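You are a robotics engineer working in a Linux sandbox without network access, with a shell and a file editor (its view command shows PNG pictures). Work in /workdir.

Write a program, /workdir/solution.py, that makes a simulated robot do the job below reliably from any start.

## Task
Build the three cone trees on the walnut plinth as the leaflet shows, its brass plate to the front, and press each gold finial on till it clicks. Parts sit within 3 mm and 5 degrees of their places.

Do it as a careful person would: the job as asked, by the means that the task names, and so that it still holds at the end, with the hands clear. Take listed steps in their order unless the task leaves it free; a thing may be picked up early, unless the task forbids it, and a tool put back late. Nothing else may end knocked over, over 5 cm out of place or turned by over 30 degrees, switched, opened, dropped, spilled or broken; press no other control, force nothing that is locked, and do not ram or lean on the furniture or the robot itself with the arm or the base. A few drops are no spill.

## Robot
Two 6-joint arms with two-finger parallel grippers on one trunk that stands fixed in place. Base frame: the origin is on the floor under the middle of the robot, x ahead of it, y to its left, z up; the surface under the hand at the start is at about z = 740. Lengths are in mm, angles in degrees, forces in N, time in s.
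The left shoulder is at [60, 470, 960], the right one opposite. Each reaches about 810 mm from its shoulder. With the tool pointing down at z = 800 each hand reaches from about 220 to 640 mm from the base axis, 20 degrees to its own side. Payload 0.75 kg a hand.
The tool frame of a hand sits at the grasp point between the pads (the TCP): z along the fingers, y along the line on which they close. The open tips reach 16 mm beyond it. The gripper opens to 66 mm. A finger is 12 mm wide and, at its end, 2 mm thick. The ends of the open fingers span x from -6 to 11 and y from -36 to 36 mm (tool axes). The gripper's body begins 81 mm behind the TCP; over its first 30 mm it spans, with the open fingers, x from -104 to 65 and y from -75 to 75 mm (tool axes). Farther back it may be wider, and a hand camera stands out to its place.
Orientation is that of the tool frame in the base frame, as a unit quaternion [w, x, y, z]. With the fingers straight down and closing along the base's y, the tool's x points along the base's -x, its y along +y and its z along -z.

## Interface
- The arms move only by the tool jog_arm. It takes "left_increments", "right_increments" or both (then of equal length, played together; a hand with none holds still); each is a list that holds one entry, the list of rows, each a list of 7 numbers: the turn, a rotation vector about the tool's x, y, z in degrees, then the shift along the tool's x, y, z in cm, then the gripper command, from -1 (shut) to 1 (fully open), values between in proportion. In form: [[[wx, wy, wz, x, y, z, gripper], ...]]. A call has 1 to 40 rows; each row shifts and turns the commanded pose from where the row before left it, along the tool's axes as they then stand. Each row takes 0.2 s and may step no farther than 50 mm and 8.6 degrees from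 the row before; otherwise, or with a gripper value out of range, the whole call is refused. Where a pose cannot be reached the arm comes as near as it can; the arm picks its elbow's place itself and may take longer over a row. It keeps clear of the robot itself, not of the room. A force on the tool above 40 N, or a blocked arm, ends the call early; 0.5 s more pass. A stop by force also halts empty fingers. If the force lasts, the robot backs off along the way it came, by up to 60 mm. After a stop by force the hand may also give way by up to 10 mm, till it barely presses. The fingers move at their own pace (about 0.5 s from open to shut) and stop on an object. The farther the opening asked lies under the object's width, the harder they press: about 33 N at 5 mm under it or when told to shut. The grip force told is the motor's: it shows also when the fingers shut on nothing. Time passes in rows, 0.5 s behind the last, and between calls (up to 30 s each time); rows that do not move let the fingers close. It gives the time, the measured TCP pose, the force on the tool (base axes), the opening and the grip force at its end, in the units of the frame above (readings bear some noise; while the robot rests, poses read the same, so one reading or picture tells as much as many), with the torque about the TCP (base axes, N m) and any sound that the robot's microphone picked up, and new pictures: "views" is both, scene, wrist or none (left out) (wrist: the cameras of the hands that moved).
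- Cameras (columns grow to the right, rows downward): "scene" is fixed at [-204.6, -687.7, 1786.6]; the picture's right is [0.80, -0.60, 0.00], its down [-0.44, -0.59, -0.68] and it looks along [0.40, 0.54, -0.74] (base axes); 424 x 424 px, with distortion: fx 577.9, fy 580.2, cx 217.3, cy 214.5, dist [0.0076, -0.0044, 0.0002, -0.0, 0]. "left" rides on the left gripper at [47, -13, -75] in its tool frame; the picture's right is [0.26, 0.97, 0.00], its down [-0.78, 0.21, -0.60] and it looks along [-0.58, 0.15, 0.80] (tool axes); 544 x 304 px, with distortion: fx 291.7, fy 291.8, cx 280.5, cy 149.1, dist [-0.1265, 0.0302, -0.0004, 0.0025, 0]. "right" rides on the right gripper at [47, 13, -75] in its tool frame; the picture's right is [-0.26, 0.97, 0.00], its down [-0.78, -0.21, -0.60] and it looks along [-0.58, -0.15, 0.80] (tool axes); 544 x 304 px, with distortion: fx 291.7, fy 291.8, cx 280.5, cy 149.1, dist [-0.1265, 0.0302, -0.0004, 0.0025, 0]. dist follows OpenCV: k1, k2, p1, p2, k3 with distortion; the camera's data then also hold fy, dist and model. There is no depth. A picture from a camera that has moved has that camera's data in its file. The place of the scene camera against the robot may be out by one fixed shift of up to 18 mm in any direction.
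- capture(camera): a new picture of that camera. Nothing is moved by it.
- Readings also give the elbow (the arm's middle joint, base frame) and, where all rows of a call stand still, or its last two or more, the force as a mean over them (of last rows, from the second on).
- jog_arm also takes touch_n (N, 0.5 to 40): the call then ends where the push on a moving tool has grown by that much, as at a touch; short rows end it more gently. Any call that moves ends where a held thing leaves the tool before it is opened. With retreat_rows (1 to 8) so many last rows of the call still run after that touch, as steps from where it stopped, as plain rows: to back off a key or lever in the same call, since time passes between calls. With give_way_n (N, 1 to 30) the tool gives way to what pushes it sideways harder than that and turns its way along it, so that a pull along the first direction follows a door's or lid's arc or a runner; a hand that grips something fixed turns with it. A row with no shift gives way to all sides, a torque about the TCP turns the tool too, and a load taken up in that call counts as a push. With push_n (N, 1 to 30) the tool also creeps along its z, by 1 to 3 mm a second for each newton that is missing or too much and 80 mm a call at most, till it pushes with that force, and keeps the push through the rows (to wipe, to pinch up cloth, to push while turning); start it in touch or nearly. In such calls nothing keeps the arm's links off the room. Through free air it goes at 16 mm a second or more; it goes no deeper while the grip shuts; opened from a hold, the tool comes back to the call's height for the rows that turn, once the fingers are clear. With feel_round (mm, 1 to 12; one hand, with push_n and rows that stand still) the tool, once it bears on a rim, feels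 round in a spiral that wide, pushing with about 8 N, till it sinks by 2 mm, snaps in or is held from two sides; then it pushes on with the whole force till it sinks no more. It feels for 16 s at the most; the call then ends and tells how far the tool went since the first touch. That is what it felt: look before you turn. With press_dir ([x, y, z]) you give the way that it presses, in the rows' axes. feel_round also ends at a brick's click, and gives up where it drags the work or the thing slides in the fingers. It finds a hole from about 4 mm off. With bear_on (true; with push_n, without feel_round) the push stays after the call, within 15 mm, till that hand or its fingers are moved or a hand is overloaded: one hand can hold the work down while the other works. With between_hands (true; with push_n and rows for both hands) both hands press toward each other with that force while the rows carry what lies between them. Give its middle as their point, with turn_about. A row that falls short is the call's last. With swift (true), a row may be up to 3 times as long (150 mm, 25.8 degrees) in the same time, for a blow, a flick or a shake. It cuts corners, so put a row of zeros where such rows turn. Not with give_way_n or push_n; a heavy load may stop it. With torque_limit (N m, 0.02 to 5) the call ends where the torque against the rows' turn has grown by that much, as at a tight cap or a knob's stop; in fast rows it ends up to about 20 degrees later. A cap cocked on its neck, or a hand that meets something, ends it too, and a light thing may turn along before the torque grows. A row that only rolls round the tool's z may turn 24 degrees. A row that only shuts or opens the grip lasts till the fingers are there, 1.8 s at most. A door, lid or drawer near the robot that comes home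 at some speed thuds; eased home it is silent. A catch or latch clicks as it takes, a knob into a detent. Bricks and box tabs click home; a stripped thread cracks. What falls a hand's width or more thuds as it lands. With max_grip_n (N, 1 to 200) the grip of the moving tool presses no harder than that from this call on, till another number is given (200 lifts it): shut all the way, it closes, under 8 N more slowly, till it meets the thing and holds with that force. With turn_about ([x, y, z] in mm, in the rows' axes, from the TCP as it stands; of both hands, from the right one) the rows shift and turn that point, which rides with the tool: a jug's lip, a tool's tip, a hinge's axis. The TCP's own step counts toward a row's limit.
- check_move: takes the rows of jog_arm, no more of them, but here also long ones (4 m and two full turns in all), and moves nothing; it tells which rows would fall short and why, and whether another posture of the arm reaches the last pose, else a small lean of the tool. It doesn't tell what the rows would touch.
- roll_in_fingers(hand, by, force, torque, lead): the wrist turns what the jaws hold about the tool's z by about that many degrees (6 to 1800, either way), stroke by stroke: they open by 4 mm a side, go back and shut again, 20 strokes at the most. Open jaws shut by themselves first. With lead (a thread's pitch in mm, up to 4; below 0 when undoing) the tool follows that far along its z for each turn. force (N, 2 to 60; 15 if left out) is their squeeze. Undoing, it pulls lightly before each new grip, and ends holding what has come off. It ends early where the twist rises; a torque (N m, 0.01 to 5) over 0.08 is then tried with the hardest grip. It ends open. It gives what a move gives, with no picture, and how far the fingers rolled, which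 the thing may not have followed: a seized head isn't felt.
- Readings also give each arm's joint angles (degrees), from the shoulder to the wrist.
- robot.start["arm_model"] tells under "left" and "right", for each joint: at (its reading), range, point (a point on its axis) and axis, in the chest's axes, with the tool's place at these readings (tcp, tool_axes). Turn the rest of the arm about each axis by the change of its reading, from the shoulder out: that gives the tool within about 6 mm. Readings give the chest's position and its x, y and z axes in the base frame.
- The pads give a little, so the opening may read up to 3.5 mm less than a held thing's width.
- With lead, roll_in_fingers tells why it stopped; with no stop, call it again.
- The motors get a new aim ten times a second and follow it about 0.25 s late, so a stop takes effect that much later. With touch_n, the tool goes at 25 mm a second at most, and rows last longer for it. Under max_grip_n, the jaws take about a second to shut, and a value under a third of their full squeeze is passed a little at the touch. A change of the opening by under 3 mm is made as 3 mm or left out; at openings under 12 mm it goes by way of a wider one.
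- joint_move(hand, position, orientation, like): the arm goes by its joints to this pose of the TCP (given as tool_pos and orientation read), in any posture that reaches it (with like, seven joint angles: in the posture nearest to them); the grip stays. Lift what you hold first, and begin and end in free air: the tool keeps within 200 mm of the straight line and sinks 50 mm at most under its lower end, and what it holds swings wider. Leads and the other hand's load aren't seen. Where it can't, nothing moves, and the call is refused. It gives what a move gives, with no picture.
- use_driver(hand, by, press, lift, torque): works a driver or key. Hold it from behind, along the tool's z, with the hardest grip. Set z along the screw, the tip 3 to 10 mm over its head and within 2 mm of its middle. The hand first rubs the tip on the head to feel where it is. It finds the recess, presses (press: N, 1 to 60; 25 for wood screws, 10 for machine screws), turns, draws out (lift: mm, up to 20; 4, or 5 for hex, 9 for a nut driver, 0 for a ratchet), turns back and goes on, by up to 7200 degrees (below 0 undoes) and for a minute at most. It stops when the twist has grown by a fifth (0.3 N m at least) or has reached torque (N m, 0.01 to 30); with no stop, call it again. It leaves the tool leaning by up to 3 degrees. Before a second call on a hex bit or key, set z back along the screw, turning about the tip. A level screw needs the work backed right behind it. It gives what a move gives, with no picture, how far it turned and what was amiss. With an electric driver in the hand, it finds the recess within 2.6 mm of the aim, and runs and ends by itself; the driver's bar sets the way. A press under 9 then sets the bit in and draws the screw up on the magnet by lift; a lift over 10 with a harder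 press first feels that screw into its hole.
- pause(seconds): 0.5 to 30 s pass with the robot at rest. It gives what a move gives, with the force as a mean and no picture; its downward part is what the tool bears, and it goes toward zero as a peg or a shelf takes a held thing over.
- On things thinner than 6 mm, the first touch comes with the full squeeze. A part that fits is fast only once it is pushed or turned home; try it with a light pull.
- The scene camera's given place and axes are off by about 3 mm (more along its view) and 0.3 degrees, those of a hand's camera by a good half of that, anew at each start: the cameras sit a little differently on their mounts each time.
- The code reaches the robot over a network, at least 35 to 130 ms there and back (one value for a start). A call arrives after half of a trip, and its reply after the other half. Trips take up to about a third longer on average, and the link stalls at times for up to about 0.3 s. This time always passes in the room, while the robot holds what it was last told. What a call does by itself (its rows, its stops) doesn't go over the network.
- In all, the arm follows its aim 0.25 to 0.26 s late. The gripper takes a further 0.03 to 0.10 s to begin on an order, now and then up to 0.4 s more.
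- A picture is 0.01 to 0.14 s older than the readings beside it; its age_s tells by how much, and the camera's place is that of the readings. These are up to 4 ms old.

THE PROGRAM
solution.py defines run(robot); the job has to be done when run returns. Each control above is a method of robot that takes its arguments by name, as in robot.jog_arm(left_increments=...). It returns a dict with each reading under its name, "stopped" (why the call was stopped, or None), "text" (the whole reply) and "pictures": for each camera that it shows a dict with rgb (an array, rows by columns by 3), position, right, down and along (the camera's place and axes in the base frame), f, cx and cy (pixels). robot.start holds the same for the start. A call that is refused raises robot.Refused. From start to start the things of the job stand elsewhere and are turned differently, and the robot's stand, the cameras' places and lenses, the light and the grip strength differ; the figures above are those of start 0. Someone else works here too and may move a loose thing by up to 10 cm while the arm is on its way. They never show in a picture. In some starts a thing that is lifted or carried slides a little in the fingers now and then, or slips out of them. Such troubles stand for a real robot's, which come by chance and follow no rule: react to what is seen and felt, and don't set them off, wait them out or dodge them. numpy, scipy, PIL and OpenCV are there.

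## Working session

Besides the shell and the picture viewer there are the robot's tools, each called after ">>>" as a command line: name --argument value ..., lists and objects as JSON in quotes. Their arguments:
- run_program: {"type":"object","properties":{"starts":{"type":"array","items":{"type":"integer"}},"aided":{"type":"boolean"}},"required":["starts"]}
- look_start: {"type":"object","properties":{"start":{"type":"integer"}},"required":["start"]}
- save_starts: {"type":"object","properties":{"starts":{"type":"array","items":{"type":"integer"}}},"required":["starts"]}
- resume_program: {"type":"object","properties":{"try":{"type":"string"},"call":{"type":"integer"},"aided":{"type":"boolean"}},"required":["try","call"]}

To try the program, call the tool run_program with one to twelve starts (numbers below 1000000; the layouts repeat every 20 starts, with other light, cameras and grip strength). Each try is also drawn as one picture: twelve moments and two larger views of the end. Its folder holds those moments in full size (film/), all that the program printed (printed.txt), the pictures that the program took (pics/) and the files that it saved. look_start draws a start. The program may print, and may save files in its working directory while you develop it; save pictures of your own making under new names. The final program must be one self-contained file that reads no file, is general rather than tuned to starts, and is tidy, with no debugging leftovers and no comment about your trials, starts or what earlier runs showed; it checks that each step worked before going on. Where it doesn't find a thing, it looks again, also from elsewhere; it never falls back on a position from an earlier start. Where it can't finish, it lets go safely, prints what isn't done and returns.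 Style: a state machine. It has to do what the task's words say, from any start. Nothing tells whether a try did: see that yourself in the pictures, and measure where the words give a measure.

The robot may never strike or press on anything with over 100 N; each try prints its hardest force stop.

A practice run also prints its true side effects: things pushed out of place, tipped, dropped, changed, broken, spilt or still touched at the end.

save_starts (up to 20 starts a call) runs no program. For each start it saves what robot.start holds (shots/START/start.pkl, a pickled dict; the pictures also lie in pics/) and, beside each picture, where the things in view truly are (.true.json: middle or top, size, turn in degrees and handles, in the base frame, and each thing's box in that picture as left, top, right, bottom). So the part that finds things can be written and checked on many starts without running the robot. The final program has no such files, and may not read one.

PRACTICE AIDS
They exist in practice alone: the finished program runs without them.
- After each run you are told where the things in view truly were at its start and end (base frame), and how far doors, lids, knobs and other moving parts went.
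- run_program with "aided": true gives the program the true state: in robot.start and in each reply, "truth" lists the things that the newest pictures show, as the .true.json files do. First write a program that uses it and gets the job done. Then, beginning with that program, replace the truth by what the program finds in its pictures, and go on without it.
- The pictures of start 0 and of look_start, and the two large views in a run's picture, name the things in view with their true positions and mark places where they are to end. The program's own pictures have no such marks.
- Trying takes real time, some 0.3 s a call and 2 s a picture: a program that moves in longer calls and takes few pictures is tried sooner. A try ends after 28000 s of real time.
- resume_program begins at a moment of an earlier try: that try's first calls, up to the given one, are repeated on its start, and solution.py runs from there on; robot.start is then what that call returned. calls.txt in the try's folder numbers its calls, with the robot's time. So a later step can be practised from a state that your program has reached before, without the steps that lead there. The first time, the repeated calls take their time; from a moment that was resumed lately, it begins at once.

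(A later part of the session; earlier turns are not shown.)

```bash
cd /workdir && cat src/70_job.py
```

```text
# ----------------------------------------------------------------------------- the job

# Poses of the right hand (azimuth, lean, x, y, z); the left hand's are their mirror images.
PARK = (0, 0, 280, -480, 1070)
SURVEY = [(10, -10, 240, -470, 1040), (0, -20, 330, -310, 1070), (-70, -10, 480, -160, 1020),
          (20, -10, 220, -130, 1040), (60, 0, 280, -140, 1070), (60, -10, 310, -210, 1070),
          (90, -10, 300, -160, 1040), (120, -40, 350, -140, 1040), (120, 0, 460, -160, 1040),
          (90, 0, 470, -500, 1070), (110, -20, 300, -500, 1020)]
SHOW, WATCH = (45, 35, 345, -20, 1020), (45, 35, 255, -70, 1095)
SURVEY_PLAY = np.array([25, 8, 45, 45, 20])
# Parts with much play are centred while they still hang free, and slide the last bit by themselves.
LET_GO_OVER_SEAT = {"cone": 1.5, "collar": 5.0}
RELAY_COST = 7.0
MOST_TROUBLES = 16
MOST_PRESSES = 3
MOST_TOURS = 3
MOST_NUDGES = 14
NUDGE_FROM = 2.0
TOLERANCE = 3.0
SIDES = ("right", "middle", "left")


def posture(kin, azimuth, lean, x, y, z):
    return kin.joints(attitude(kin.side * azimuth, lean), np.array([x, kin.side * y, z], float))


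@dataclasses.dataclass
class Move:
    """A part's way: which hand takes it and how, and to which tree or resting pose it goes."""

    hand: Hand
    part: Part
    rot: np.ndarray
    opening: float
    tree: int = None
    rest: Pose = None
    near: np.ndarray = None
    views: list = None
    failures: int = 0
    at_tree: bool = False


class Job:
    """The state machine: each state is a method that returns the next."""

    def __init__(self, robot):
        self.hands = [Hand(robot, "left"), Hand(robot, "right")]
        self.scene = self.move = self.hold = None
        self.troubles = self.nudges = 0
        self.relays = self.tours = 0  # Both count from the last change to a tree.
        self.askew = []
        self.doubted = []
        self.presses = [0, 0, 0]
        self.rng = np.random.default_rng(0)

    def run(self):
        state = self.calibrate
        while state is not None:
            try:
                state = state()
            except Trouble as trouble:
                print("trouble:", trouble)
                self.troubles += 1
                state = self.recover if self.troubles <= MOST_TROUBLES + 4 else self.abandon if self.hold else None
        self.report()

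    def report(self):
        """Prints what is not done."""
        trees = self.scene.trees if self.scene else [[], [], []]
        for tree, (side, parts) in enumerate(zip(SIDES, trees)):
            if len(parts) < len(LEAFLET):
                print(f"not done: the {side} tree lacks", ", ".join(step[tree].name for step in LEAFLET[len(parts):]))
            elif tree not in self.scene.clicked:
                print(f"not done: the {side} tree's finial has not clicked")
        for tree, part in self.scene.askew(TOLERANCE) if self.scene else []:
            print(f"not done: the {SIDES[tree]} tree's {part.kind.name} stands off its place")

    # ------------------------------------------------------------------------- getting about

    def other(self, hand):
        return self.hands[hand is self.hands[0]]

    def obstacles(self, hand, parked=True):
        other = self.other(hand)
        q = posture(other.kin, *PARK) if parked else other.q
        return (self.scene.things() if self.scene else []) + ROBOT_BODY + arm_blocks(other.kin, q)

    def load_of(self, hand):
        return self.hold.load if self.hold and self.hold.hand is hand else None

    def space(self, hand):
        return Space(hand.kin, self.obstacles(hand, parked=False), hand.opening, self.load_of(hand))

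    def look(self, hand):
        return self.hold.look() if self.load_of(hand) else hand.look()

    def go(self, hand, q):
        if np.abs(q - hand.q).max() < 2:
            return
        for margin in (20, 10, 4):
            corners = self.space(hand).route(hand.q, q, margin)
            if corners is not None:
                return hand.travel(corners)
        raise Trouble(f"no free way for the {hand.name} hand")

    def park(self, hand):
        self.go(hand, posture(hand.kin, *PARK))

    def tour(self, look):
        """What look gives at each hand's survey poses, which shift after a tour in vain."""
        sights = []
        for hand in self.hands:
            self.park(hand)
        for hand in self.hands:
            for pose in SURVEY:
                shifts = self.rng.uniform(-1, 1, (8, 5)) * SURVEY_PLAY * min(self.tours, 1)
                options = [q for q in (posture(hand.kin, *(pose + shift)) for shift in shifts) if not np.isnan(q).any()]
                options = [q for q in options if self.space(hand).room(q[None])[0] > 24]
                if options:
                    self.go(hand, options[0])
                    sights.append((hand, look(hand)))
            self.park(hand)
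        self.tours += 1
        return sights

    def look_round(self, hand, marks, near, ignoring):
        """Views of some marks from two sides, taken close to a posture."""
        views = []
        self.park(self.other(hand))
        for q in vantages(self.space(hand), hand.view.from_tool(), marks, near, ignoring + [self.scene.plinth], self.rng):
            self.go(hand, q)
            views.append(self.look(hand))
        return views

    def gauge(self, hold):
        """Has the other hand see from the side how a rod sits in the fingers: its foot may be out of its own hand's sight."""
        hand, other = hold.hand, self.other(hold.hand)
        self.go(hand, posture(hand.kin, *SHOW))
        self.go(other, posture(other.kin, *WATCH))
        other.set_opening(FULL_OPENING)
        own, side = hand.look(), other.look()
        side.screens += own.screens
        pose, support = fit_pose(hold.kind.shape, hold.pose(), [own, side], (3, 3, 3, 4, 4, 0), hold.kind.grip)
        if support > LEAST_SUPPORT["rod"]:
            hold.gripped = pose.within(*own.tool)
        self.park(other)
        hold.look()

    def come_before(self, move):
        self.park(self.other(move.hand))
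        place = grip_pose(self.scene, move.part, move.rot)[0]
        self.go(move.hand, move.hand.joints(move.rot, place - STAND_OFF * move.rot[:, 2]))
        move.hand.set_opening(move.opening)

    def close_on(self, move):
        """Comes down on a part and closes the fingers."""
        hand, part, rot = move.hand, move.part, move.rot
        place = grip_pose(self.scene, part, rot)[0]
        for up, back in ((0.7, 18), (1, 0), (0.4, 0), (0, 0)):
            hand.slide(rot, place + up * DESCENT * UP - back * rot[:, 2])
        hand.settle(rot, place, 2.0, 2)
        hand.set_opening(0, rest=5, max_grip_n=part.kind.force)
        hold = Hold(hand, part)
        if not hold.firm():
            raise Trouble(f"the fingers missed the {part.kind.name}")
        return hold

    def let_go(self, move):
        """Opens the fingers and draws back."""
        move.hand.relax()
        move.hand.set_opening(move.part.kind.opening, rest=3)
        self.hold = None
        rot, pos = move.hand.pose()
        move.hand.slide(rot, pos - STAND_OFF * rot[:, 2], rest=1)

    # ------------------------------------------------------------------------- planning

    def hover(self, hand, load, seat, entry):
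        """The tool's rotation for bringing a load into a pose, and the posture in which it hangs over the entry."""
        cost, rot = best_seating(hand.kin, self.obstacles(hand), load, seat, entry, least=0.5)
        if cost == np.inf:
            raise Trouble(f"no room to put the {load.kind.name} in its place")
        return rot, hand.joints(rot, entry + HOVER * UP - rot @ load.pose.foot)

    def resting_place(self, hand, load, lying, onward=lambda part: 0.0):
        """The best free pose on the board to leave a load in; onward gives the cost of going on from there."""
        board, kind, things = self.scene.board, load.kind, self.obstacles(hand)
        least, best = np.inf, None
        for x, y, azimuth, drop in self.rng.uniform((-150, -330, 0, -20), (150, 330, 360, 9), (400 if lying else 150, 4)):
            drop = max(drop, 0)
            spot = board.middle + board.rot @ [x, y, 4 + drop]
            left = Part(kind, kind.lying(spot, azimuth) if lying else Pose(spot))
            if gaps(left.surface(), things).min() > 22:
                cost = best_seating(hand.kin, things, load, left.pose, left.pose.foot)[0] + 3 * drop
                cost += onward(left) if cost < least else 0
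                if cost < least:
                    least, best = cost, left.pose
        if best is None:
            raise Trouble(f"no spot to put the {kind.name} down")
        return best

    def plan_move(self, parts, kinds):
        """The easiest of the moves that take loose parts to the trees, directly or by way of the board."""
        scene, ways = self.scene, list(itertools.product(self.hands, LEANS))

        def picks_of(part, numbers):
            return [best_pick(hand.kin, self.obstacles(hand), scene, part, lean) for hand, lean in (ways[i] for i in numbers)]

        def seat_cost(tree, hand, lean):
            things = [thing for thing in self.obstacles(hand) if thing not in parts]
            cost = best_seating(hand.kin, things, planned_load(kinds[tree], lean), *scene.way_onto(tree))[0]
            return cost + abs(lean - LEANS[0]) / 12

        picks = {part: picks_of(part, range(len(ways))) for part in parts}
        pick_costs = {part: np.array([pick[0] for pick in picks[part]]) for part in parts}
        seat_costs = {tree: np.array([seat_cost(tree, *way) for way in ways]) for tree in kinds}
        pairs = [(part, tree) for part in parts for tree, kind in kinds.items()
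                 if part.kind.name == kind.name and scene.threaded_on(part) in (None, tree)]
        direct = {(part, tree): (pick_costs[part] + seat_costs[tree]).min() for part, tree in pairs}
        relayed = {(part, tree): pick_costs[part].min() + seat_costs[tree].min() + RELAY_COST * 3 ** self.relays
                   + 50 * (part.kind.role == "rod" and part.stands()) for part, tree in pairs}
        costs = {pair: min(direct[pair], relayed[pair], 200) for pair in pairs}
        orders = itertools.permutations(parts + [None] * (len(kinds) - len(parts)))
        order = min(orders, key=lambda order: sum(costs.get(pair, 1000) for pair in zip(order, kinds)))
        part, tree = min(zip(order, kinds), key=lambda pair: costs.get(pair, 1000) - 100 * (
            pair in costs and scene.threaded_on(pair[0]) is not None))
        if costs.get((part, tree), 200) == 200:
            raise Trouble(f"no {kinds[tree].role} can be reached")
        part.kind = kinds[tree]
        if direct[part, tree] <= relayed[part, tree]:
            way = (pick_costs[part] + seat_costs[tree]).argmin()
            return Move(ways[way][0], part, *picks[part][way][1:], tree=tree)
        lying = not part.stands() or part.kind.role == "rod"
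        way, takers = pick_costs[part].argmin(), np.argsort(seat_costs[tree])[:8 if lying else 2]
        move = Move(ways[way][0], part, *picks[part][way][1:])
        move.rest = self.resting_place(move.hand, self.coming_load(move), lying, lambda left: min(
            pick[0] + seat_costs[tree][i] for i, pick in zip(takers, picks_of(left, takers))))
        self.relays += 1
        return move

    def coming_load(self, move):
        return Part(move.part.kind, move.part.pose.within(move.rot, grip_pose(self.scene, move.part, move.rot)[0]))

    def plan_press(self, tree):
        finial = self.scene.trees[tree][-1]
        ways = [best_press(hand.kin, self.obstacles(hand), finial) for hand in self.hands]
        way = np.argmin([cost for cost, _ in ways])
        if ways[way][0] == np.inf:
            raise Trouble("a finial cannot be reached")
        return Move(self.hands[way], finial, ways[way][1], FULL_OPENING, tree=tree)

    def plan_nudge(self, tree, part):
        ways = list(itertools.product(self.hands, LEANS))
        picks = [best_pick(hand.kin, self.obstacles(hand), self.scene, part, lean) for hand, lean in ways]
        way = np.argmin([pick[0] + lean / 30 for pick, (_, lean) in zip(picks, ways)])
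        if picks[way][0] == np.inf:
            raise Trouble(f"a {part.kind.name} cannot be reached")
        return Move(ways[way][0], part, *picks[way][1:], tree=tree)

    # ------------------------------------------------------------------------- states

    def calibrate(self):
        """Looks the table over, finds the arms' errors from those pictures, and then the parts."""
        pictures = self.tour(Hand.picture)
        for hand in self.hands:
            hand.fix_mount()
        for hand in self.hands:
            hand.kin.cal = CAL_START.copy()
        views = [HandView(picture, hand.kin, hand.opening) for hand, picture in pictures]
        holes = Calibration(views).solve()
        for (hand, _), view in zip(pictures, views):
            hand.view = view
        self.scene = Scene(holes, Plan(views, *TABLE_AREA))
        return self.choose

    def survey(self):
        """Looks the table over again."""
        scene, move, held = self.scene, self.move, self.hold and self.hold.load
        plan = Plan([view for _, view in self.tour(self.look)], *TABLE_AREA)
        scene.see_trees(plan)
        scene.take_stock(plan, held)
        due = move and scene.wanted().get(move.tree) is move.part.kind
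        if held:
            return self.carry if due or move.tree is None else self.set_aside
        lost = due and move.at_tree and scene.missing(move.part.kind.role)
        return self.inspect if lost and self.tours < MOST_TOURS else self.choose

    def choose(self):
        """Picks the next move of the leaflet's present step."""
        scene, kinds = self.scene, self.scene.wanted()
        self.move = None
        for tree, parts in enumerate(scene.trees):
            if len(parts) == len(LEAFLET) and tree not in scene.clicked and self.presses[tree] < MOST_PRESSES:
                self.presses[tree] += 1
                self.move = self.plan_press(tree)
                return self.press
        if not kinds:
            return self.review
        role = next(iter(kinds.values())).role
        if role == "cone" and len(kinds) == 3 and not self.tours:
            return self.survey  # The close fits may have shifted the plinth.
        parts = [part for part in scene.loose if part.kind.role == role]
        if len(parts) < len(kinds) and self.tours < (2 if parts else MOST_TOURS):
            raise Trouble(f"a {role} was not found")
        if not parts:
            return self.finish
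        self.move = self.plan_move(parts, kinds)
        in_the_way = scene.threaded_on(self.move.part) is not None
        return self.approach if self.move.tree is None or in_the_way else self.sight

    def sight(self):
        """Measures the top of the tree from two sides, with the hand that is going to work there."""
        scene, move, hand, tree = self.scene, self.move, self.move.hand, self.move.tree
        seat, top = scene.way_onto(tree)
        move.near = self.hover(hand, self.load_of(hand) or self.coming_load(move), seat, top)[1]
        marks = top + np.vstack([[0, 0, 0], 11 * RING[::8]] + [[0, 0, 7], [0, 0, -12], [0, 0, -22]] * bool(scene.trees[tree]))
        move.views = self.look_round(hand, marks, move.near, scene.trees[tree])
        scene.see_top(tree, move.views)
        return self.mate if self.hold else self.approach

    def approach(self):
        """Brings the hand before the part and measures it from there."""
        hand, part = self.move.hand, self.move.part
        self.come_before(self.move)
        spread = (2, 2, 0.5, 0.5, 0.5, 0) if part.stands() else (2, 2, 0.5, 1, 1, 4)
        pose, support = fit_pose(part.kind.shape, part.pose, [hand.look()], spread, part.kind.grip)
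        # Edges can be faint in the hand's shadow, so a part that a new survey has found at the same spot is believed.
        found_again = any(np.linalg.norm(part.middle() - spot) < 5 for spot in self.doubted)
        if support < (0.09 if found_again else LEAST_SUPPORT[part.kind.role]):
            self.doubted.append(part.middle())
            raise Trouble(f"the {part.kind.name} was not seen where it had been")
        part.pose = pose
        return self.grasp

    def grasp(self):
        """Takes the part and lifts it."""
        scene, part, hold = self.scene, self.move.part, self.close_on(self.move)
        scene.loose.remove(part)
        self.hold, foot, tree = hold, hold.pose().foot, scene.threaded_on(part)
        if tree is not None:
            hold.rise(max(scene.way_onto(tree)[1][2] + HOVER, foot[2] + 10))
        elif part.kind.role == "rod" and part.stands():
            hold.rise(foot[2] + LIFT)
        else:
            hold.move(foot + LIFT * UP, step=8.0)
        return self.carry

    def carry(self):
        """Sees how the part sits in the fingers."""
        move, hold, before = self.move, self.hold, self.hold.gripped
        hold.look()
        if not hold.firm():
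            raise Trouble(f"the {hold.kind.name} has slipped")
        if hold.kind.role == "rod" and (move.failures or hold.gripped is not before):
            self.gauge(hold)
        return self.leave if move.tree is None else self.mate if move.views else self.sight

    def mate(self):
        """Threads the part onto its tree and lowers it; a finial is pressed as hard as the grip allows."""
        scene, hold, hand, tree = self.scene, self.hold, self.hold.hand, self.move.tree
        role = hold.kind.role
        hold.rot, q = self.hover(hand, hold.load, *scene.way_onto(tree))
        self.go(hand, q)
        self.move.at_tree, hand.clicked = True, False
        view = hold.check()
        if role == "finial":
            scene.see_top(tree, self.move.views + [view])
        seat, entry = scene.way_onto(tree)
        end = seat.foot + LET_GO_OVER_SEAT.get(role, 0) * UP
        if role in LET_GO_OVER_SEAT:
            start = entry + 5 * UP
            hold.move(start)
        else:
            start = hold.enter(entry)
        if role in ("spool", "disc"):
            start = hold.enter(entry - TENON_LENGTH * UP)
        if role == "finial":
            hold.sink(start, start - 4.5 * UP, 2.5, 2)
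            if hold.pose().foot[2] - end[2] < MOST_HEIGHT[role] and not hand.clicked:
                hold.press(end)
        elif hold.set_down(start, end) > (12 if role == "rod" else 5):
            raise Trouble(f"the {hold.kind.name} did not go all the way down")
        if role in LET_GO_OVER_SEAT:
            hold.centre(end)
        return self.release

    def leave(self):
        """Puts the part down on the board, or a rod back into the rack."""
        hold, rest = self.hold, self.move.rest
        slot = hold.kind.role == "rod" and rest.axis[2] > 0.7
        entry = rest.foot + 25 * slot * UP
        hold.rot, q = self.hover(hold.hand, hold.load, rest, entry)
        self.go(hold.hand, q)
        hold.check(rest.axis)
        hold.set_down(hold.enter(entry) if slot else entry + HOVER * UP, rest.foot)
        return self.release

    def release(self):
        """Lets the part go."""
        move = self.move
        self.let_go(move)
        if move.tree is not None:
            return self.inspect
        self.scene.loose.append(Part(move.part.kind, move.rest))
        return self.choose

    def inspect(self):
        """Looks whether the part sits on its tree as it should; in doubt also from other sides."""
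        scene, move, hand, tree, kind = self.scene, self.move, self.move.hand, self.move.tree, self.move.part.kind
        loose = [part for part in scene.loose if part is not move.part]
        supposed = [Part(kind, pose) for pose in scene.places_on(tree, kind)]
        scene.loose, views = loose + supposed, [hand.look()]
        part = scene.see_placed(tree, kind, views)
        if not (part and scene.sits(tree, part, views)):
            middle = (part or supposed[0]).pose.at(kind.grip)
            marks = middle + np.vstack([[0, 0, 0], kind.width / 2 * RING[::8], 35 * UP * (kind.role == "cone")])
            views += self.look_round(hand, marks, move.near, scene.trees[tree] + supposed)
            part = scene.see_placed(tree, kind, views)
        scene.loose = loose
        if part is None:
            raise Trouble(f"the {kind.name} is not on its tree")
        if kind.role == "finial" and hand.clicked:
            scene.clicked.add(tree)
        elif not scene.sits(tree, part, views):
            scene.loose.append(part)
            self.troubles += 1
            return self.choose if self.troubles <= MOST_TROUBLES else self.finish
        scene.trees[tree].append(part)
        self.relays = self.tours = 0
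        return self.choose

    def press(self):
        """Presses a finial that has not yet clicked home with the palm."""
        scene, move, hand, finial, rot = self.scene, self.move, self.move.hand, self.move.part, self.move.rot
        self.park(self.other(hand))
        move.near = hand.joints(rot, press_pose(finial, rot) - PRESS_STAND_OFF * rot[:, 2])
        self.go(hand, move.near)
        hand.set_opening(move.opening)
        scene.loose.append(scene.trees[move.tree].pop())
        move.at_tree, hand.clicked = True, False
        finial.pose, support = fit_pose(FINIAL, finial.pose, [hand.look()], (2.5, 2.5, 1, 1, 1, 0), BALL)
        if support > LEAST_SUPPORT["finial"]:
            place = press_pose(finial, rot)
            upright = place + (scene.holes[move.tree] - finial.middle()) * [1, 1, 0]
            for above in (18, 13, 8):
                hand.slide(rot, place + above * UP)
            hand.slide(rot, (place + upright) / 2 + 3 * UP)
            hand.bear_down(rot, upright, PALM)
            hand.slide(rot, upright + 14 * UP, step=4.0)
            hand.slide(rot, place - PRESS_STAND_OFF * rot[:, 2], rest=1)
        return self.inspect

    def review(self):
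        """Has the finished trees surveyed, and what stands off its hole straightened, till nothing does."""
        if not self.tours:
            return self.survey
        self.askew = self.scene.askew(NUDGE_FROM)
        return self.straighten if self.askew and self.nudges < MOST_NUDGES else self.finish

    def straighten(self):
        """Takes hold of a cone or finial on its tree and brings it right over the hole."""
        tree, part = self.askew.pop(0)
        self.nudges, self.tours = self.nudges + 1, 0
        self.move = self.plan_nudge(tree, part)
        self.come_before(self.move)
        hold = self.close_on(self.move)
        hold.centre(self.scene.holes[tree] * [1, 1, 0] + (hold.pose().foot[2] + 1) * UP)
        self.let_go(self.move)
        return self.straighten if self.askew else self.review

    def back_off(self, hand):
        """Takes a hand straight out of where it works: up if it holds a part, else open and backward."""
        hand.send([], rest=3)
        if self.hold and not self.hold.firm():
            self.hold = None
        if self.hold is None:
            hand.set_opening(self.move.opening, rest=3)
        rot, pos = hand.pose()
        close = self.space(hand).room(hand.q[None])[0] < 12
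        if close and self.hold:
            self.hold.rot, foot = rot, self.hold.pose().foot
            tree = self.scene.threaded_on(Part(self.hold.kind, self.hold.pose()))
            clear = BOARD_TOP + LIFT if tree is None else self.scene.way_onto(tree)[1][2] + HOVER
            self.hold.rise(max(clear, foot[2] + 5))
        elif close:
            hand.slide(rot, pos - STAND_OFF * rot[:, 2])
        rot, pos = hand.pose()
        shifts = np.array([up * UP - back * rot[:, 2] for up in (110, 70) for back in (0, 40, 80)])
        _, gap = self.space(hand).along(rot, pos + np.linspace(0.25, 1, 4)[:, None] * shifts[:, None])
        if pos[2] < 900 and gap.max() > 8 and self.hold is None:
            hand.slide(rot, pos + shifts[np.argmax(gap > 8)], step=20.0)

    def recover(self):
        """Gets clear after a trouble, and then tries again, puts the part down or looks about."""
        move, last = self.move, self.troubles > MOST_TROUBLES
        if self.hold and move.at_tree and move.hand.clicked:
            return self.release
        if move:
            self.back_off(move.hand)
            move.failures, move.views = move.failures + 1, None
        if self.hold and (last or move.failures > 2):
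            return self.set_aside
        if last:
            return self.finish
        if self.hold and move.failures == 1:
            return self.carry
        return self.survey if self.scene else self.calibrate

    def set_aside(self):
        """Chooses a place to put the held part down: a rod's slot in the rack, or a free spot on the board."""
        move, part, rod = self.move, self.move.part, self.hold.kind.role == "rod"
        if rod and part.stands() and self.scene.threaded_on(part) is None:
            move.rest = part.pose
        else:
            move.rest = self.resting_place(move.hand, self.hold.load, rod or not part.stands())
        move.tree, move.at_tree = None, False
        return self.carry

    def abandon(self):
        """Lowers a part that could not be put anywhere till it bears on something, and lets it go there."""
        hold, hand = self.hold, self.hold.hand
        height = self.space(hand).measure(hand.q[None])[1][0] - TABLE_TOP
        self.hold, hold.rot, foot = None, hand.pose()[0], hold.pose().foot
        with contextlib.suppress(Trouble):
            hold.sink(foot, foot - height * UP, 8, 2)
        self.let_go(self.move)
        return self.finish

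    def finish(self):
        for hand in self.hands:
            self.park(hand)


def run(robot):
    Job(robot).run()
```

```bash
cd /workdir && cat src/65_hold.py src/50_hand.py
```

```text
# ----------------------------------------------------------------------------- a part in the hand

IN_HAND = (0.8, 0.7, 0.8, 0.4, 0.8, 0.4)
SLID = (4.0, 0.7, 4.0, 1.0, 6.0, 1.0)
# Offsets to try at a mouth: along the camera's line of sight, which it judges worst, and across it.
PECKS = [(0, 0), (1.4, 0), (-1.4, 0), (0, 1.3), (0, -1.3), (2.9, 0), (-2.9, 0)]


class Hold:
    """A part in a hand's fingers; its moves are those of the part's foot."""

    def __init__(self, hand, part):
        self.hand, self.kind = hand, part.kind
        self.rot, pos = hand.pose()
        pose = part.pose.within(self.rot, pos)
        axis = unit(pose.axis * [1, 0, 1])
        self.gripped = Pose(pose.at(self.kind.grip) * [1, 0, 1] - self.kind.grip * axis, axis)
        self.load = Part(self.kind, self.gripped)

    def look(self):
        """A picture, in which the part's place in the fingers is measured anew."""
        view = self.hand.look()
        shape, views, pivot = self.kind.shape, [view.from_tool()], self.kind.grip
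        pose, support = fit_pose(shape, self.gripped, views, IN_HAND, pivot)
        swings = [0] if support > 0.38 else range(-45, 46, 15) if support > 0.12 else range(-90, 91, 15)
        guesses = [self.gripped.stepped(np.array([0, 0, 0, 0, swing, 0.0]), pivot) for swing in swings]
        slid, better = best_fit(shape, guesses, views, SLID, pivot)
        if better > max(support + 0.12, 0.35):
            pose = self.gripped = slid
        self.load.pose = pose
        self.hand.view = view.past(Solid(self.load.surface()), *view.tool)
        return self.hand.view

    def firm(self):
        """Whether the fingers' opening tells that the part is between them."""
        return abs(self.hand.opening - self.kind.width) < 4.8

    def pose(self):
        return self.load.pose.moved(*self.hand.pose())

    def check(self, axis=UP):
        """Looks at the part, and aims the tool so that the part's axis is the given one."""
        view = self.look()
        now = self.rot @ self.load.pose.axis
        tilt = angle_between(now, axis)
        if not self.firm() or tilt > (3 if self.kind.role == "rod" else 12):
            raise Trouble(f"the {self.kind.name} has slid in the fingers")
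        if tilt > 0.7:
            self.rot = turn(tilt * unit(np.cross(now, axis))) @ self.rot
        return view

    def tool_place(self, foot):
        return foot - self.rot @ self.load.pose.foot

    def move(self, foot, **options):
        self.hand.slide(self.rot, self.tool_place(foot), **options)

    def rise(self, height):
        """Draws the part straight up till its foot is at that height."""
        foot = self.pose().foot
        for z in np.linspace(foot[2], height, max(int((height - foot[2]) / 10), 0) + 2)[1:]:
            self.move(foot * [1, 1, 0] + z * UP, step=5.0)

    def sink(self, start, end, step, patience):
        """Works the foot down a line to its end; False once it makes no headway so many times."""
        aim = lowest = self.pose().foot[2]
        stalls, strain = 0, np.zeros(6)
        while lowest > end[2] and stalls < patience:
            urge = 2.0 * max(stalls - 1, 0)
            aim = max(aim - step, lowest - max(step, 6) - urge, end[2] - 3.5 - urge)
            foot = end + (start - end) * np.clip((aim - end[2]) / (start[2] - end[2]), 0, 1)
            self.move(foot * [1, 1, 0] + aim * UP, step=5.0, free=False)
            height = self.pose().foot[2]
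            reached, wanted = (self.hand.joints(self.rot, self.tool_place(foot * [1, 1, 0] + z * UP)) for z in (height, aim))
            made_up = self.hand.make_up(0.45, (wanted - reached) * np.clip(1 - (lowest - height) / step, 0, 1))
            stalls = stalls + (height > aim + 3) if height > lowest - 0.8 else 0
            strain = strain + made_up if stalls else np.zeros(6)
            lowest = min(lowest, height)
        self.hand.lead = self.hand.lead + strain
        return lowest <= end[2]

    def enter(self, mouth):
        """Pecks about a mouth till the foot passes it; gives the place at which it did."""
        self.move(mouth + min(self.pose().foot[2] - mouth[2], 8) * UP)
        for along, across in PECKS:
            spot = mouth + along * np.cross(self.rot[:, 1], UP) + across * self.rot[:, 1] * [1, 1, 0]
            for above in (5, 2.5):
                self.move(spot + above * UP)
            if self.sink(spot, spot - 4 * UP, 2.5, 3):
                return spot - 4 * UP
            self.move(spot + 5 * UP, free=False)
            self.check()
        raise Trouble(f"the {self.kind.name} did not go on")

    def set_down(self, start, seat):
        """Lowers the part till it is on its seat or bears on something; gives its height over the seat."""
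        near = seat + (start - seat) * min(0.9, 8 / (start[2] - seat[2]))
        if self.sink(start, near, 8, 5):
            self.sink(near, seat + UP, 2.5, 2)
        return self.pose().foot[2] - seat[2]

    def press(self, seat):
        """Pushes the part down ever harder, till something is heard or it slides in the fingers."""
        hand, aim = self.hand, self.tool_place(seat)
        with contextlib.suppress(Trouble):
            for force in np.arange(1.5, 19, 1.5):
                hand.push(self.rot, aim, self.load.pose.at(self.kind.grip), [force - 0.75, force])
                stray = self.pose().foot - seat
                if hand.heard or stray[2] < -1.8:
                    break
                aim = aim - stray / 2
        hand.relax()

    def centre(self, foot):
        """Corrects till the foot hangs just at a place."""
        for _ in range(12):
            if np.linalg.norm((self.pose().foot - foot) * [1, 1, 0.3]) < 0.7:
                break
            self.move(foot)


# ----------------------------------------------------------------------------- moving a hand

FRICTION = np.array([0.17, 0.37, 0.42, 0.16, 0.25, 0.18])
STIFFNESS = np.radians([43.0, 265.0, 227.0, 10.0, 37.0, 10.4])
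# How far the joints give under the arm's weight when the upper arm, and when the forearm, is level.
DROOP = np.array([[0, 1.08, 0, 0, 0, 0], [0, 0.80, 0.37, 0, 0, 0]])
FULL_OPENING = 66.0
SLIDE = 3.0
PUSHES = (15, 20, 25, 29)


class Hand:
    """Moves one arm. Each command leads the joints by the angles that weight and friction take up."""

    def __init__(self, robot, name):
        self.robot, self.name = robot, name
        self.kin = Kinematics(1 if name == "right" else -1)
        self.grip = 1.0
        self.lead = self.sense = self.sliding = np.zeros(6)
        self.clicked = False
        self.mounts = []
        self.view = None
        self.read(robot.start)

    def read(self, reply):
        self.reply = reply
        w, x, y, z = reply[self.name + "_orientation"]
        self.told = Rotation.from_quat([x, y, z, w]).as_matrix(), np.array(reply[self.name + "_tool_pos"], float)
        self.q = self.kin.read_joints(*self.told)
        if np.isnan(self.q).any():
            self.q = np.delete(np.array(reply[self.name + "_joint angles"], float), 2)
        self.opening = float(reply[self.name + "_opening"])
        self.heard = "".join(line for line in reply["text"].splitlines() if line.startswith("heard"))
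        self.clicked |= "snap" in self.heard or "click" in self.heard

    def pose(self):
        return self.kin.pose(self.q)

    def picture(self):
        """A new picture; each also tells once more how the camera is given to sit on the tool."""
        picture = self.robot.capture(camera=self.name)["pictures"][self.name]
        view, (rot, pos) = View(picture), self.told
        self.mounts.append((rot.T @ view.rot, (view.eye - pos) @ rot))
        return picture

    def fix_mount(self):
        rots, places = zip(*self.mounts)
        self.kin.mount = Rotation.from_matrix(rots).mean().as_matrix(), np.mean(places, 0)

    def look(self):
        self.view = HandView(self.picture(), self.kin, self.opening)
        self.q = self.view.q
        return self.view

    def friction(self, q):
        """The shoulder's friction grows with the arm's reach."""
        reach = np.linalg.norm((self.kin.chain(q)[1] - self.kin.shoulder)[:2])
        return FRICTION + np.array([0, 0.00163 * reach, 0, 0, 0, 0])

    def rows_to(self, aims):
        """The rows that lead from the last command through some sets of joint angles."""
        track = [self.q + self.lead]
        for aim in aims:
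            rot, pos = self.kin.read_pose(np.array([track[-1], aim]))
            size = max(np.linalg.norm(pos[1] - pos[0]) / 42, np.linalg.norm(turn_of(rot[0].T @ rot[1])) / 7.5)
            track += list(np.linspace(track[-1], aim, int(size) + 2)[1:])
        track = np.array(track)
        slopes = np.column_stack([track[:, 1] + UPPER_BEND, track[:, 1] + track[:, 2]])
        rot, pos = self.kin.read_pose(track - np.sin(np.radians(slopes)) @ DROOP)
        return [[*turn_of(rot[i].T @ rot[i + 1]), *((pos[i + 1] - pos[i]) @ rot[i] / 10), self.grip]
                for i in range(len(track) - 1)]

    def send(self, aims, rest=0, **options):
        """Commands the joint angles in turn, and then so many rows of rest."""
        rows = np.array(self.rows_to(aims) + [[0, 0, 0, 0, 0, 0, self.grip]] * rest, float).tolist()
        before, command = self.q, aims[-1] if len(aims) else self.q + self.lead
        for i in range(0, len(rows), 40):
            try:
                self.read(self.robot.jog_arm(**{self.name + "_increments": [rows[i:i + 40]]}, views="none", **options))
            except self.robot.Refused as refusal:
                raise Trouble(f"a move was refused: {refusal}") from refusal
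            stop = self.reply["stopped"] or "out of reach" * ("out of reach" in self.reply["text"])
            if stop:
                self.lead = self.sliding = np.zeros(6)
                raise Trouble(f"the {self.name} arm stopped early: {stop}")
        self.lead = command - self.q
        self.sliding = self.sense * (self.sense * (self.q - before) * JOINT_LEVERS > SLIDE)

    def make_up(self, share, expected=0.0):
        """Has the next commands make up for a share of the joints' lag that friction doesn't explain."""
        lag, friction = self.lead - expected, self.friction(self.q)
        explained = np.where(self.sliding != 0, self.sliding * friction, np.clip(lag, -friction, friction))
        self.lead = self.lead - share * (lag - explained)
        return share * (lag - explained)

    def aims_for(self, track):
        """The commands under which the joints follow a track of joint angles."""
        ways = np.diff(np.vstack([self.q, track]), axis=0) * JOINT_LEVERS
        senses = np.clip(ways * len(track) / 0.3, -1, 1)
        self.sense = np.trunc(senses[-1])
        return [q + sense * self.friction(q) for q, sense in zip(track, senses)]

    def joints(self, rot, pos):
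        q = self.kin.joints(rot, pos)
        if np.isnan(q).any():
            raise Trouble(f"a place is out of the {self.name} arm's reach")
        return q

    def slide(self, rot, pos, step=12.0, free=True, **options):
        """Moves the tool along the straight way to a true pose; free tells that it meets nothing."""
        rot0, pos0 = self.pose()
        swing, length = turn_of(rot @ rot0.T), np.linalg.norm(pos - pos0)
        count = int(max(length / step, np.linalg.norm(swing) / 4)) + 1
        t = np.arange(1, count + 1)[:, None] / count
        self.send(self.aims_for(self.joints(turn(t * swing) @ rot0, pos0 + t * (pos - pos0))), **options)
        if free:
            self.make_up(0.45 if length < 30 else 0.8)

    def settle(self, rot, pos, within, tries):
        """Corrects till the tool is at the pose."""
        for _ in range(tries):
            if np.linalg.norm(self.pose()[1] - pos) < within:
                break
            self.slide(rot, pos)

    def pushing(self, rot, pos, contact, force):
        """The command under which a point of the tool pushes down with that force, in that pose."""
        q = self.joints(rot, pos)
        rots, places = self.kin.pose(q + 0.01 * np.vstack([np.zeros(6), np.eye(6)]))
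        heights = (places + rots @ contact)[:, 2] / 1000
        torques = force * (heights[0] - heights[1:]) / np.radians(0.01)
        return q + np.sign(self.joints(rot, pos - UP) - q) * self.friction(q) + torques / STIFFNESS

    def push(self, rot, pos, contact, forces):
        """Goes through some forces, a row for each, at the height at which the tool is."""
        self.send([self.pushing(rot, pos * [1, 1, 0] + self.pose()[1] * UP, contact, force) for force in forces])

    def bear_down(self, rot, pos, contact):
        """Gives short pushes at a place, each harder than the last, till something is heard or the tool slides off."""
        self.push(rot, pos, contact, [1, 2])
        for force in PUSHES:
            now, place = self.pose()
            stray = place + now @ contact - pos - rot @ contact
            if self.clicked or self.heard or stray[2] < -10 or np.linalg.norm(stray[:2]) > 8:
                break
            self.push(rot, pos, contact, force * np.append(np.linspace(0.15, 1, 7), [1, 0.4, 0]))
        self.relax()

    def relax(self):
        """Stops pushing on whatever the tool touches."""
        count = int(np.linalg.norm(self.lead * JOINT_LEVERS) / 8) + 1
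        self.send(np.linspace(self.q + self.lead, self.q, count + 1)[1:])

    def travel(self, corners):
        """Runs along straight lines in joint space, slowly at both ends."""
        corners = np.vstack([self.q, corners])
        fine = np.vstack([np.linspace(a, b, 60, endpoint=False) for a, b in zip(corners, corners[1:])] + [corners[-1]])
        rot, pos = self.kin.read_pose(fine)
        swing = np.linalg.norm(turn_of(np.swapaxes(rot[:-1], 1, 2) @ rot[1:]), axis=1)
        steps = np.maximum(np.linalg.norm(np.diff(pos, axis=0), axis=1), 5 * swing) + 1e-6
        done = np.cumsum(steps) - steps / 2
        speed = np.minimum(32, 10 + 0.4 * np.minimum(done, steps.sum() - done))
        clock = np.concatenate([[0], np.cumsum(steps / speed)])
        ticks = np.linspace(0, clock[-1], int(clock[-1]) + 2)[1:]
        self.send(self.aims_for(np.column_stack([np.interp(ticks, clock, angles) for angles in fine.T])), rest=1)
        self.make_up(1.0)

    def set_opening(self, width, rest=2, **options):
        self.grip = float(np.clip(2 * width / FULL_OPENING - 1, -1, 1))
        self.send([], rest, **options)
```

```bash
cd /workdir && cat src/55_scene.py; grep -n "LEAST_SUPPORT" src/*.py; grep -n "def collar_on" -A22 src/*.py
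```

```text
# ----------------------------------------------------------------------------- the work place

ROBOT_BODY = [Block((0, 0, 810), (352, 1400, 50)), Block((60, 470, 900), (130, 130, 220)),
              Block((60, -470, 900), (130, 130, 220))]


# How far the rod's tip stands out of a cone that is right down, and how high other parts may sit.
PROTRUSION = 12.5
MOST_HEIGHT = {"rod": 4.0, "spool": 4.0, "disc": 4.0, "cone": 1.6, "collar": 6.0, "finial": 4.5}


def measured(shape, guess, views, spread):
    """The pose of a shape that has to be there, pivoted at its top."""
    pose, support = fit_pose(shape, guess, views, spread, shape.height)
    if support < 0.3:
        raise Trouble("the tree was not seen")
    return pose


def tenon_in(cone, views):
    """The pose of the rod's tip that stands out of a cone, and how well the pictures bear it out."""
    guess = Pose(cone.top() + (PROTRUSION - TENON_LENGTH) * UP)
    return fit_pose(TENON, guess, views, (0.9, 0.9, 1.5, 0.5, 0.5, 0), TENON_LENGTH)


def collar_on(cone, views):
    """The pose of a collar on a cone, by the step in whiteness at its upper rim, and that step's share of the white."""
    heights = np.arange(-54.0, -8)
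    points = cone.top() + (10.5 - cone.kind.taper * heights)[:, None, None] * RING + heights[:, None, None] * UP
    whites, counts = np.zeros(len(heights)), np.zeros(len(heights))
    for view in views:
        seen = view.sees(points) & (RING @ unit((view.eye - cone.top()) * [1, 1, 0]) > 0.5)
        whites += (sample(view.light, view.project(points)).min(-1) * seen).sum(1)
        counts += seen.sum(1)
    whites, counts = (np.convolve(sums, np.ones(10), "valid") for sums in (whites, counts))
    bands, enough = whites / np.maximum(counts, 1), counts > 30
    steps = (bands[:-10] - bands[10:]) * enough[:-10] * enough[10:]
    rim = steps.argmax()
    return Pose(cone.top() + (heights[rim + 10] - COLLAR.height) * UP), steps[rim] / (bands[rim] + 0.01)


def tree_fits(plan, hole, kinds):
    """For each part of a tree, its pose in a survey's pictures and how well they bear it out."""
    fits = []
    for kind in kinds:
        guess = Pose(hole + kind.seat * UP)
        views = nearest_views(plan.views, guess.at(kind.grip), 8)
        if kind.role == "collar":
            fits.append(collar_on(Part(kinds[CONE_STEP], fits[CONE_STEP][0]), views))
        else:
            fits.append(fit_pose(kind.shape, guess, views, (2.2, 2.2, 0.5, 0.2, 0.2, 0), kind.shape.height))
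    return fits


class Scene:
    """What is known of the table: the plinth with its trees, the loose parts and what else stands there."""

    def __init__(self, holes, plan):
        self.trees = [[], [], []]
        self.clicked = set()
        self.place_plinth(np.array(holes[:3]) * [1, 1, 0] + PLINTH_TOP * UP)
        self.take_stock(plan)

    def place_plinth(self, holes):
        self.holes, across = holes, unit(holes[2] - holes[0])
        self.plinth = Block(holes[1] - 14 * UP, (98, 328, 28), np.column_stack([np.cross(across, UP), across, UP]))
        for hole, parts in zip(holes, self.trees):
            for part in parts:
                part.pose = Pose(hole + part.kind.seat * UP)

    def see_trees(self, plan):
        """Finds the plinth afresh, strikes off top parts that are gone, and measures what has play on finished trees."""
        self.place_plinth(find_plinth(plan, self.plinth))
        for tree, parts in enumerate(self.trees):
            fits = tree_fits(plan, self.holes[tree], [step[tree] for step in LEAFLET[:len(parts) + 1]])
            while parts and max(support for _, support in fits[len(parts) - 1:]) < 0.24:
                parts.pop()
                self.clicked.discard(tree)
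            if len(parts) == len(LEAFLET):
                for step in CONE_STEP, FINIAL_STEP:
                    parts[step].pose = fits[step][0]

    def askew(self, limit):
        """The parts, with their trees, that stand farther than that off their holes."""
        return [(tree, part) for tree, parts in enumerate(self.trees) for part in parts
                if np.linalg.norm((part.middle() - self.holes[tree])[:2]) > limit]

    def things(self):
        return [self.plinth, self.rack, self.leaflet] + self.loose + [part for tree in self.trees for part in tree]

    def floor_at(self, points):
        """The height of the table, board or plinth under some points."""
        over_board, over_plinth = (block.beyond(points)[..., :2].max(-1) < 0 for block in (self.board, self.plinth))
        return np.where(over_plinth, PLINTH_TOP, np.where(over_board, BOARD_TOP, TABLE_TOP))

    def step(self):
        """The leaflet's step that is under way."""
        return min(len(parts) for parts in self.trees)

    def wanted(self):
        """The kinds that this step still calls for, by their trees."""
        step = self.step()
        return {tree: LEAFLET[step][tree] for tree, parts in enumerate(self.trees) if len(parts) == step < len(LEAFLET)}

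    def missing(self, role, held=None):
        """The kinds of that role whose parts are not held, built in or known to lie somewhere."""
        kinds = [kind for step in LEAFLET for kind in step if kind.role == role]
        for part in self.things() + [held]:
            same = [kind for kind in kinds if isinstance(part, Part) and kind.name == part.kind.name]
            if same:
                kinds.remove(same[0])
        return kinds

    def take_stock(self, plan, held=None):
        """Finds the loose parts afresh."""
        self.board = find_board(plan)
        self.rack = find_rack(plan, self.plinth)
        self.leaflet = find_leaflet(plan, self.rack)
        self.loose = []
        self.loose += find_rods(plan, self.rack, self.missing("rod", held))
        for role in ("cone", "spool", "disc", "collar", "finial"):
            kinds = self.missing(role, held)
            for name in dict.fromkeys(kind.name for kind in kinds):
                same = [kind for kind in kinds if kind.name == name]
                self.loose += find_upright(plan, same[0], self.board, self.things(), len(same))
        for role in ("cone", "rod", "spool", "disc", "collar", "finial"):
            for kind in self.missing(role, held):
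                self.loose += find_fallen(plan, kind, self.things())

    def way_onto(self, tree):
        """The pose in which a tree's next part belongs, and where its foot meets the tree on the way down."""
        hole, parts = self.holes[tree], self.trees[tree]
        return Pose(hole + LEAFLET[len(parts)][tree].seat * UP), parts[0].top() if parts else hole

    def threaded_on(self, part):
        """The tree that a loose part hangs or stands on, or None."""
        offsets = part.pose.foot - self.holes
        trees = np.flatnonzero(np.hypot(offsets[:, 0], offsets[:, 1]) < 12)
        return int(trees[0]) if len(trees) and part.stands() else None

    def see_top(self, tree, views):
        """Measures, in close views, where the next part meets a tree: its hole, or its rod's tip."""
        parts, spread = self.trees[tree], (2.5, 2.5, 0.8, 0.8, 0.8, 0)
        if not parts:
            self.holes[tree] = measured(HOLE, Pose(self.holes[tree]), views, spread[:3] + (0, 0, 0)).foot
            return
        rod = parts[0]
        if len(parts) > CONE_STEP:
            cone = parts[CONE_STEP]
            cone.pose = measured(cone.kind.shape, cone.pose, views, spread)
            tenon, support = tenon_in(cone, views)
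            top = tenon.at(TENON_LENGTH) if support > 0.3 else cone.top() + PROTRUSION * UP
        else:
            guess = Pose(rod.top() - ROD_TOP.height * rod.pose.axis, rod.pose.axis)
            top = measured(ROD_TOP, guess, views, spread).at(ROD_TOP.height)
        aside = (top - self.holes[tree]) * [1, 1, 0]
        self.holes[tree] += unit(aside) * max(np.linalg.norm(aside) - 4.5, 0)
        axis = unit(top - self.holes[tree] + 11 * UP)
        rod.pose = Pose(top - rod.kind.shape.height * axis, axis)

    def places_on(self, tree, kind):
        """The poses in which a part may have come to rest on a tree: in its place, or caught on the rod's shoulder."""
        seat, entry = self.way_onto(tree)
        return [seat] + [Pose(entry - TENON_LENGTH * UP)] * (kind.role in ("spool", "disc"))

    def see_placed(self, tree, kind, views):
        """The part of that kind, if close views show it on a tree."""
        if kind.role == "collar":
            pose, contrast = collar_on(self.trees[tree][CONE_STEP], views)
            return Part(kind, pose) if contrast > 0.6 else None
        spread, pivot = ((1, 1, 1, 1, 1, 0), 11) if kind.role == "rod" else ((2, 2, 2.5, 2, 2, 0), kind.grip)
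        for guess in self.places_on(tree, kind):
            pose, support = fit_pose(kind.shape, guess, views, spread, pivot)
            if support > 0.33:
                return Part(kind, pose)
        return None

    def sits(self, tree, part, views):
        """Whether a part that was seen on a tree is right down and upright."""
        role = part.kind.role
        height = part.pose.foot[2] - self.way_onto(tree)[0].foot[2]
        if role == "cone":
            tenon, support = tenon_in(part, views)
            height = part.top()[2] + PROTRUSION - tenon.at(TENON_LENGTH)[2] if support > 0.35 else height - 2
        return height < MOST_HEIGHT[role] and angle_between(part.pose.axis, UP) < (12 if role == "finial" else 6)


def gaps(points, things):
    """The distance of points from the nearest of some things, up to FAR."""
    flat = points.reshape(-1, 3)
    x, y, z = np.ascontiguousarray(flat.T)
    gap = np.full(len(flat), FAR)
    for thing in things:
        low, high = thing.bounds()
        near = np.flatnonzero((z < high[2] + FAR) & (y > low[1] - FAR) & (y < high[1] + FAR))
        near = near[(x[near] > low[0] - FAR) & (x[near] < high[0] + FAR)]
        if len(near):
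            gap[near] = np.minimum(gap[near], thing.distance(flat[near]))
    return gap.reshape(points.shape[:-1])


def arm_blocks(kin, q):
    """Boxes round an arm's hand and forearm."""
    elbow, wrist, fore, _ = kin.chain(q)
    rot, pos = kin.pose(q)
    return [Block(pos + rot @ [-22, 0, -115], (180, 150, 264), rot), Block((elbow + wrist) / 2, (100, 100, 400), fore)]


class Space:
    """How much room one hand has among the things, at a given opening and with its load."""

    def __init__(self, kin, things, opening, load=None):
        self.kin, self.things = kin, things
        self.fingers, self.body = gripper_points(round(opening), kin.side)
        if load is not None:
            self.fingers = np.vstack([self.fingers, load.surface()])

    def measure(self, q):
        """For each posture the least gap to any thing, and the lowest point of fingers and load."""
        rot, pos = self.kin.pose(q)
        elbow, wrist, _, _ = self.kin.chain(q)
        fingers, body = (points @ np.swapaxes(rot, 1, 2) + pos[:, None] for points in (self.fingers, self.body))
        forearm = wrist[:, None] + np.linspace(0, 0.8, 7)[:, None] * (elbow - wrist)[:, None]
        forearm = (forearm[:, :, None] + 45 * np.vstack([np.eye(3), -np.eye(3)])).reshape(len(q), -1, 3)
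        gap = gaps(np.concatenate([fingers, body, forearm], 1), self.things).min(1)
        return np.minimum(gap, body[..., 2].min(1) - BOARD_TOP), fingers[..., 2].min(1)

    def room(self, q):
        gap, lowest = self.measure(q)
        return np.minimum(gap, lowest - BOARD_TOP)

    def along(self, rots, places, floor=BOARD_TOP + 1):
        """For ways of tool poses (way, pose), the joint angles and each way's least gap; -1 if barred."""
        q = self.kin.joints(rots, places)
        fine = ((q > JOINT_LOW + 3) & (q < JOINT_HIGH - 3)).all((1, 2))
        least = np.full(len(q), -1.0)
        if fine.any():
            gap, lowest = (v.reshape(-1, q.shape[1]).min(1) for v in self.measure(q[fine].reshape(-1, 6)))
            least[fine] = np.where(lowest > floor, gap, -1)
        return q, least

    def route(self, start, goal, margin):
        """Corners of a free way in joint space, or None."""
        ends = np.array([start, goal])
        rots, places = self.kin.pose(ends)
        slack = np.minimum(self.room(ends), margin) - 1.5
        nodes = [ends, self.high_postures()]
        for rot, pos in zip(rots, places):
            inward = unit((self.kin.shoulder - pos) * [1, 1, 0])
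            shifts = [up * UP + back * way for up in (0, 50, 110, 190, 270) for way in (-rot[:, 2], inward)
                      for back in (0, 60, 140)]
            nodes.append(self.kin.joints(rot, pos + np.unique(shifts, axis=0)))
        nodes = np.vstack(nodes)
        nodes = np.vstack([ends, nodes[2:][~np.isnan(nodes[2:]).any(1)]])

        def free(q):
            reach = np.linalg.norm(self.kin.pose(q)[1][:, None] - places, axis=-1)
            return self.room(q) >= np.minimum((slack + 0.1 * reach).min(1), margin)

        nodes = nodes[free(nodes) | (np.arange(len(nodes)) < 2)]
        cost = np.linalg.norm((nodes[:, None] - nodes) * JOINT_LEVERS, axis=-1) + 25
        checked = set()
        for _ in range(250):
            before = dijkstra(cost, indices=1, return_predecessors=True)[1]
            if before[0] < 0:
                return None
            path = [0]
            while path[-1] != 1:
                path.append(before[path[-1]])
            for a, b in zip(path, path[1:]):
                if (a, b) not in checked:
                    t = np.linspace(0, 1, int(cost[a, b] / 12) + 2)[1:-1, None]
                    if not free(nodes[a] + t * (nodes[b] - nodes[a])).all():
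                        cost[a, b] = cost[b, a] = 0
                        break
                    checked.add((a, b))
            else:
                return nodes[path[1:]]
        return None

    def high_postures(self):
        azimuth, lean, x, y, z = np.random.default_rng(0).uniform(
            (-30, -10, 230, -480, 1000), (100, 50, 500, 60, 1150), (90, 5)).T
        side = self.kin.side
        return self.kin.joints(attitude(side * azimuth, lean), np.column_stack([x, side * y, z]))
src/46_find.py:75:LEAST_SUPPORT = {"rod": 0.28, "spool": 0.38, "disc": 0.38, "cone": 0.4, "collar": 0.3, "finial": 0.38}
src/46_find.py:155:        if support > LEAST_SUPPORT[kind.role]:
src/46_find.py:240:    return [Part(kinds[i], fits[s][i][0]) for i, s in enumerate(order) if fits[s][i][1] > LEAST_SUPPORT["rod"]]
src/70_job.py:146:        if support > LEAST_SUPPORT["rod"]:
src/70_job.py:331:        if support < (0.09 if found_again else LEAST_SUPPORT[part.kind.role]):
src/70_job.py:444:        if support > LEAST_SUPPORT["finial"]:
src/55_scene.py:28:def collar_on(cone, views):
src/55_scene.py-29-    """The pose of a collar on a cone, by the step in whiteness at its upper rim, and that step's share of the white."""
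src/55_scene.py-30-    heights = np.arange(-54.0, -8)
src/55_scene.py-31-    points = cone.top() + (10.5 - cone.kind.taper * heights)[:, None, None] * RING + heights[:, None, None] * UP
src/55_scene.py-32-    whites, counts = np.zeros(len(heights)), np.zeros(len(heights))
src/55_scene.py-33-    for view in views:
src/55_scene.py-34-        seen = view.sees(points) & (RING @ unit((view.eye - cone.top()) * [1, 1, 0]) > 0.5)
src/55_scene.py-35-        whites += (sample(view.light, view.project(points)).min(-1) * seen).sum(1)
src/55_scene.py-36-        counts += seen.sum(1)
src/55_scene.py-37-    whites, counts = (np.convolve(sums, np.ones(10), "valid") for sums in (whites, counts))
src/55_scene.py-38-    bands, enough = whites / np.maximum(counts, 1), counts > 30
src/55_scene.py-39-    steps = (bands[:-10] - bands[10:]) * enough[:-10] * enough[10:]
src/55_scene.py-40-    rim = steps.argmax()
src/55_scene.py-41-    return Pose(cone.top() + (heights[rim + 10] - COLLAR.height) * UP), steps[rim] / (bands[rim] + 0.01)
src/55_scene.py-42-
src/55_scene.py-43-
src/55_scene.py-44-def tree_fits(plan, hole, kinds):
src/55_scene.py-45-    """For each part of a tree, its pose in a survey's pictures and how well they bear it out."""
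src/55_scene.py-46-    fits = []
src/55_scene.py-47-    for kind in kinds:
src/55_scene.py-48-        guess = Pose(hole + kind.seat * UP)
src/55_scene.py-49-        views = nearest_views(plan.views, guess.at(kind.grip), 8)
src/55_scene.py-50-        if kind.role == "collar":
```

```bash
cd /workdir && cat dev/pecks.py | head -50; ls runs | tail -15; python3 dev/pecks.py runs/047_* 2>&1 | tail -30
```

```text
import re,glob,sys,collections
out=collections.defaultdict(list)
for a in sys.argv[1:]:
  for f in sorted(glob.glob(f'/workdir/runs/{a}*/log.txt')):
    role=None
    for l in open(f):
        if l.startswith('   == '): role=next(r for r in 'press rod spool disc cone collar finial'.split() if r in l)
        if l.endswith('] mate\n'): out[role].append('')
        if l.endswith('] leave\n'): role='x'; out[role].append('')
        if l.startswith('      sink') and out[role]: out[role][-1]+='.' if ' True' in l else 'F'
for k,v in out.items(): print(k,' '.join(v))
046_start208
046_start210
046_start214
047_start120
047_start121
047_start122
047_start123
047_start124
047_start125
047_start126
047_start127
047_start128
047_start129
047_start130
047_start132
```

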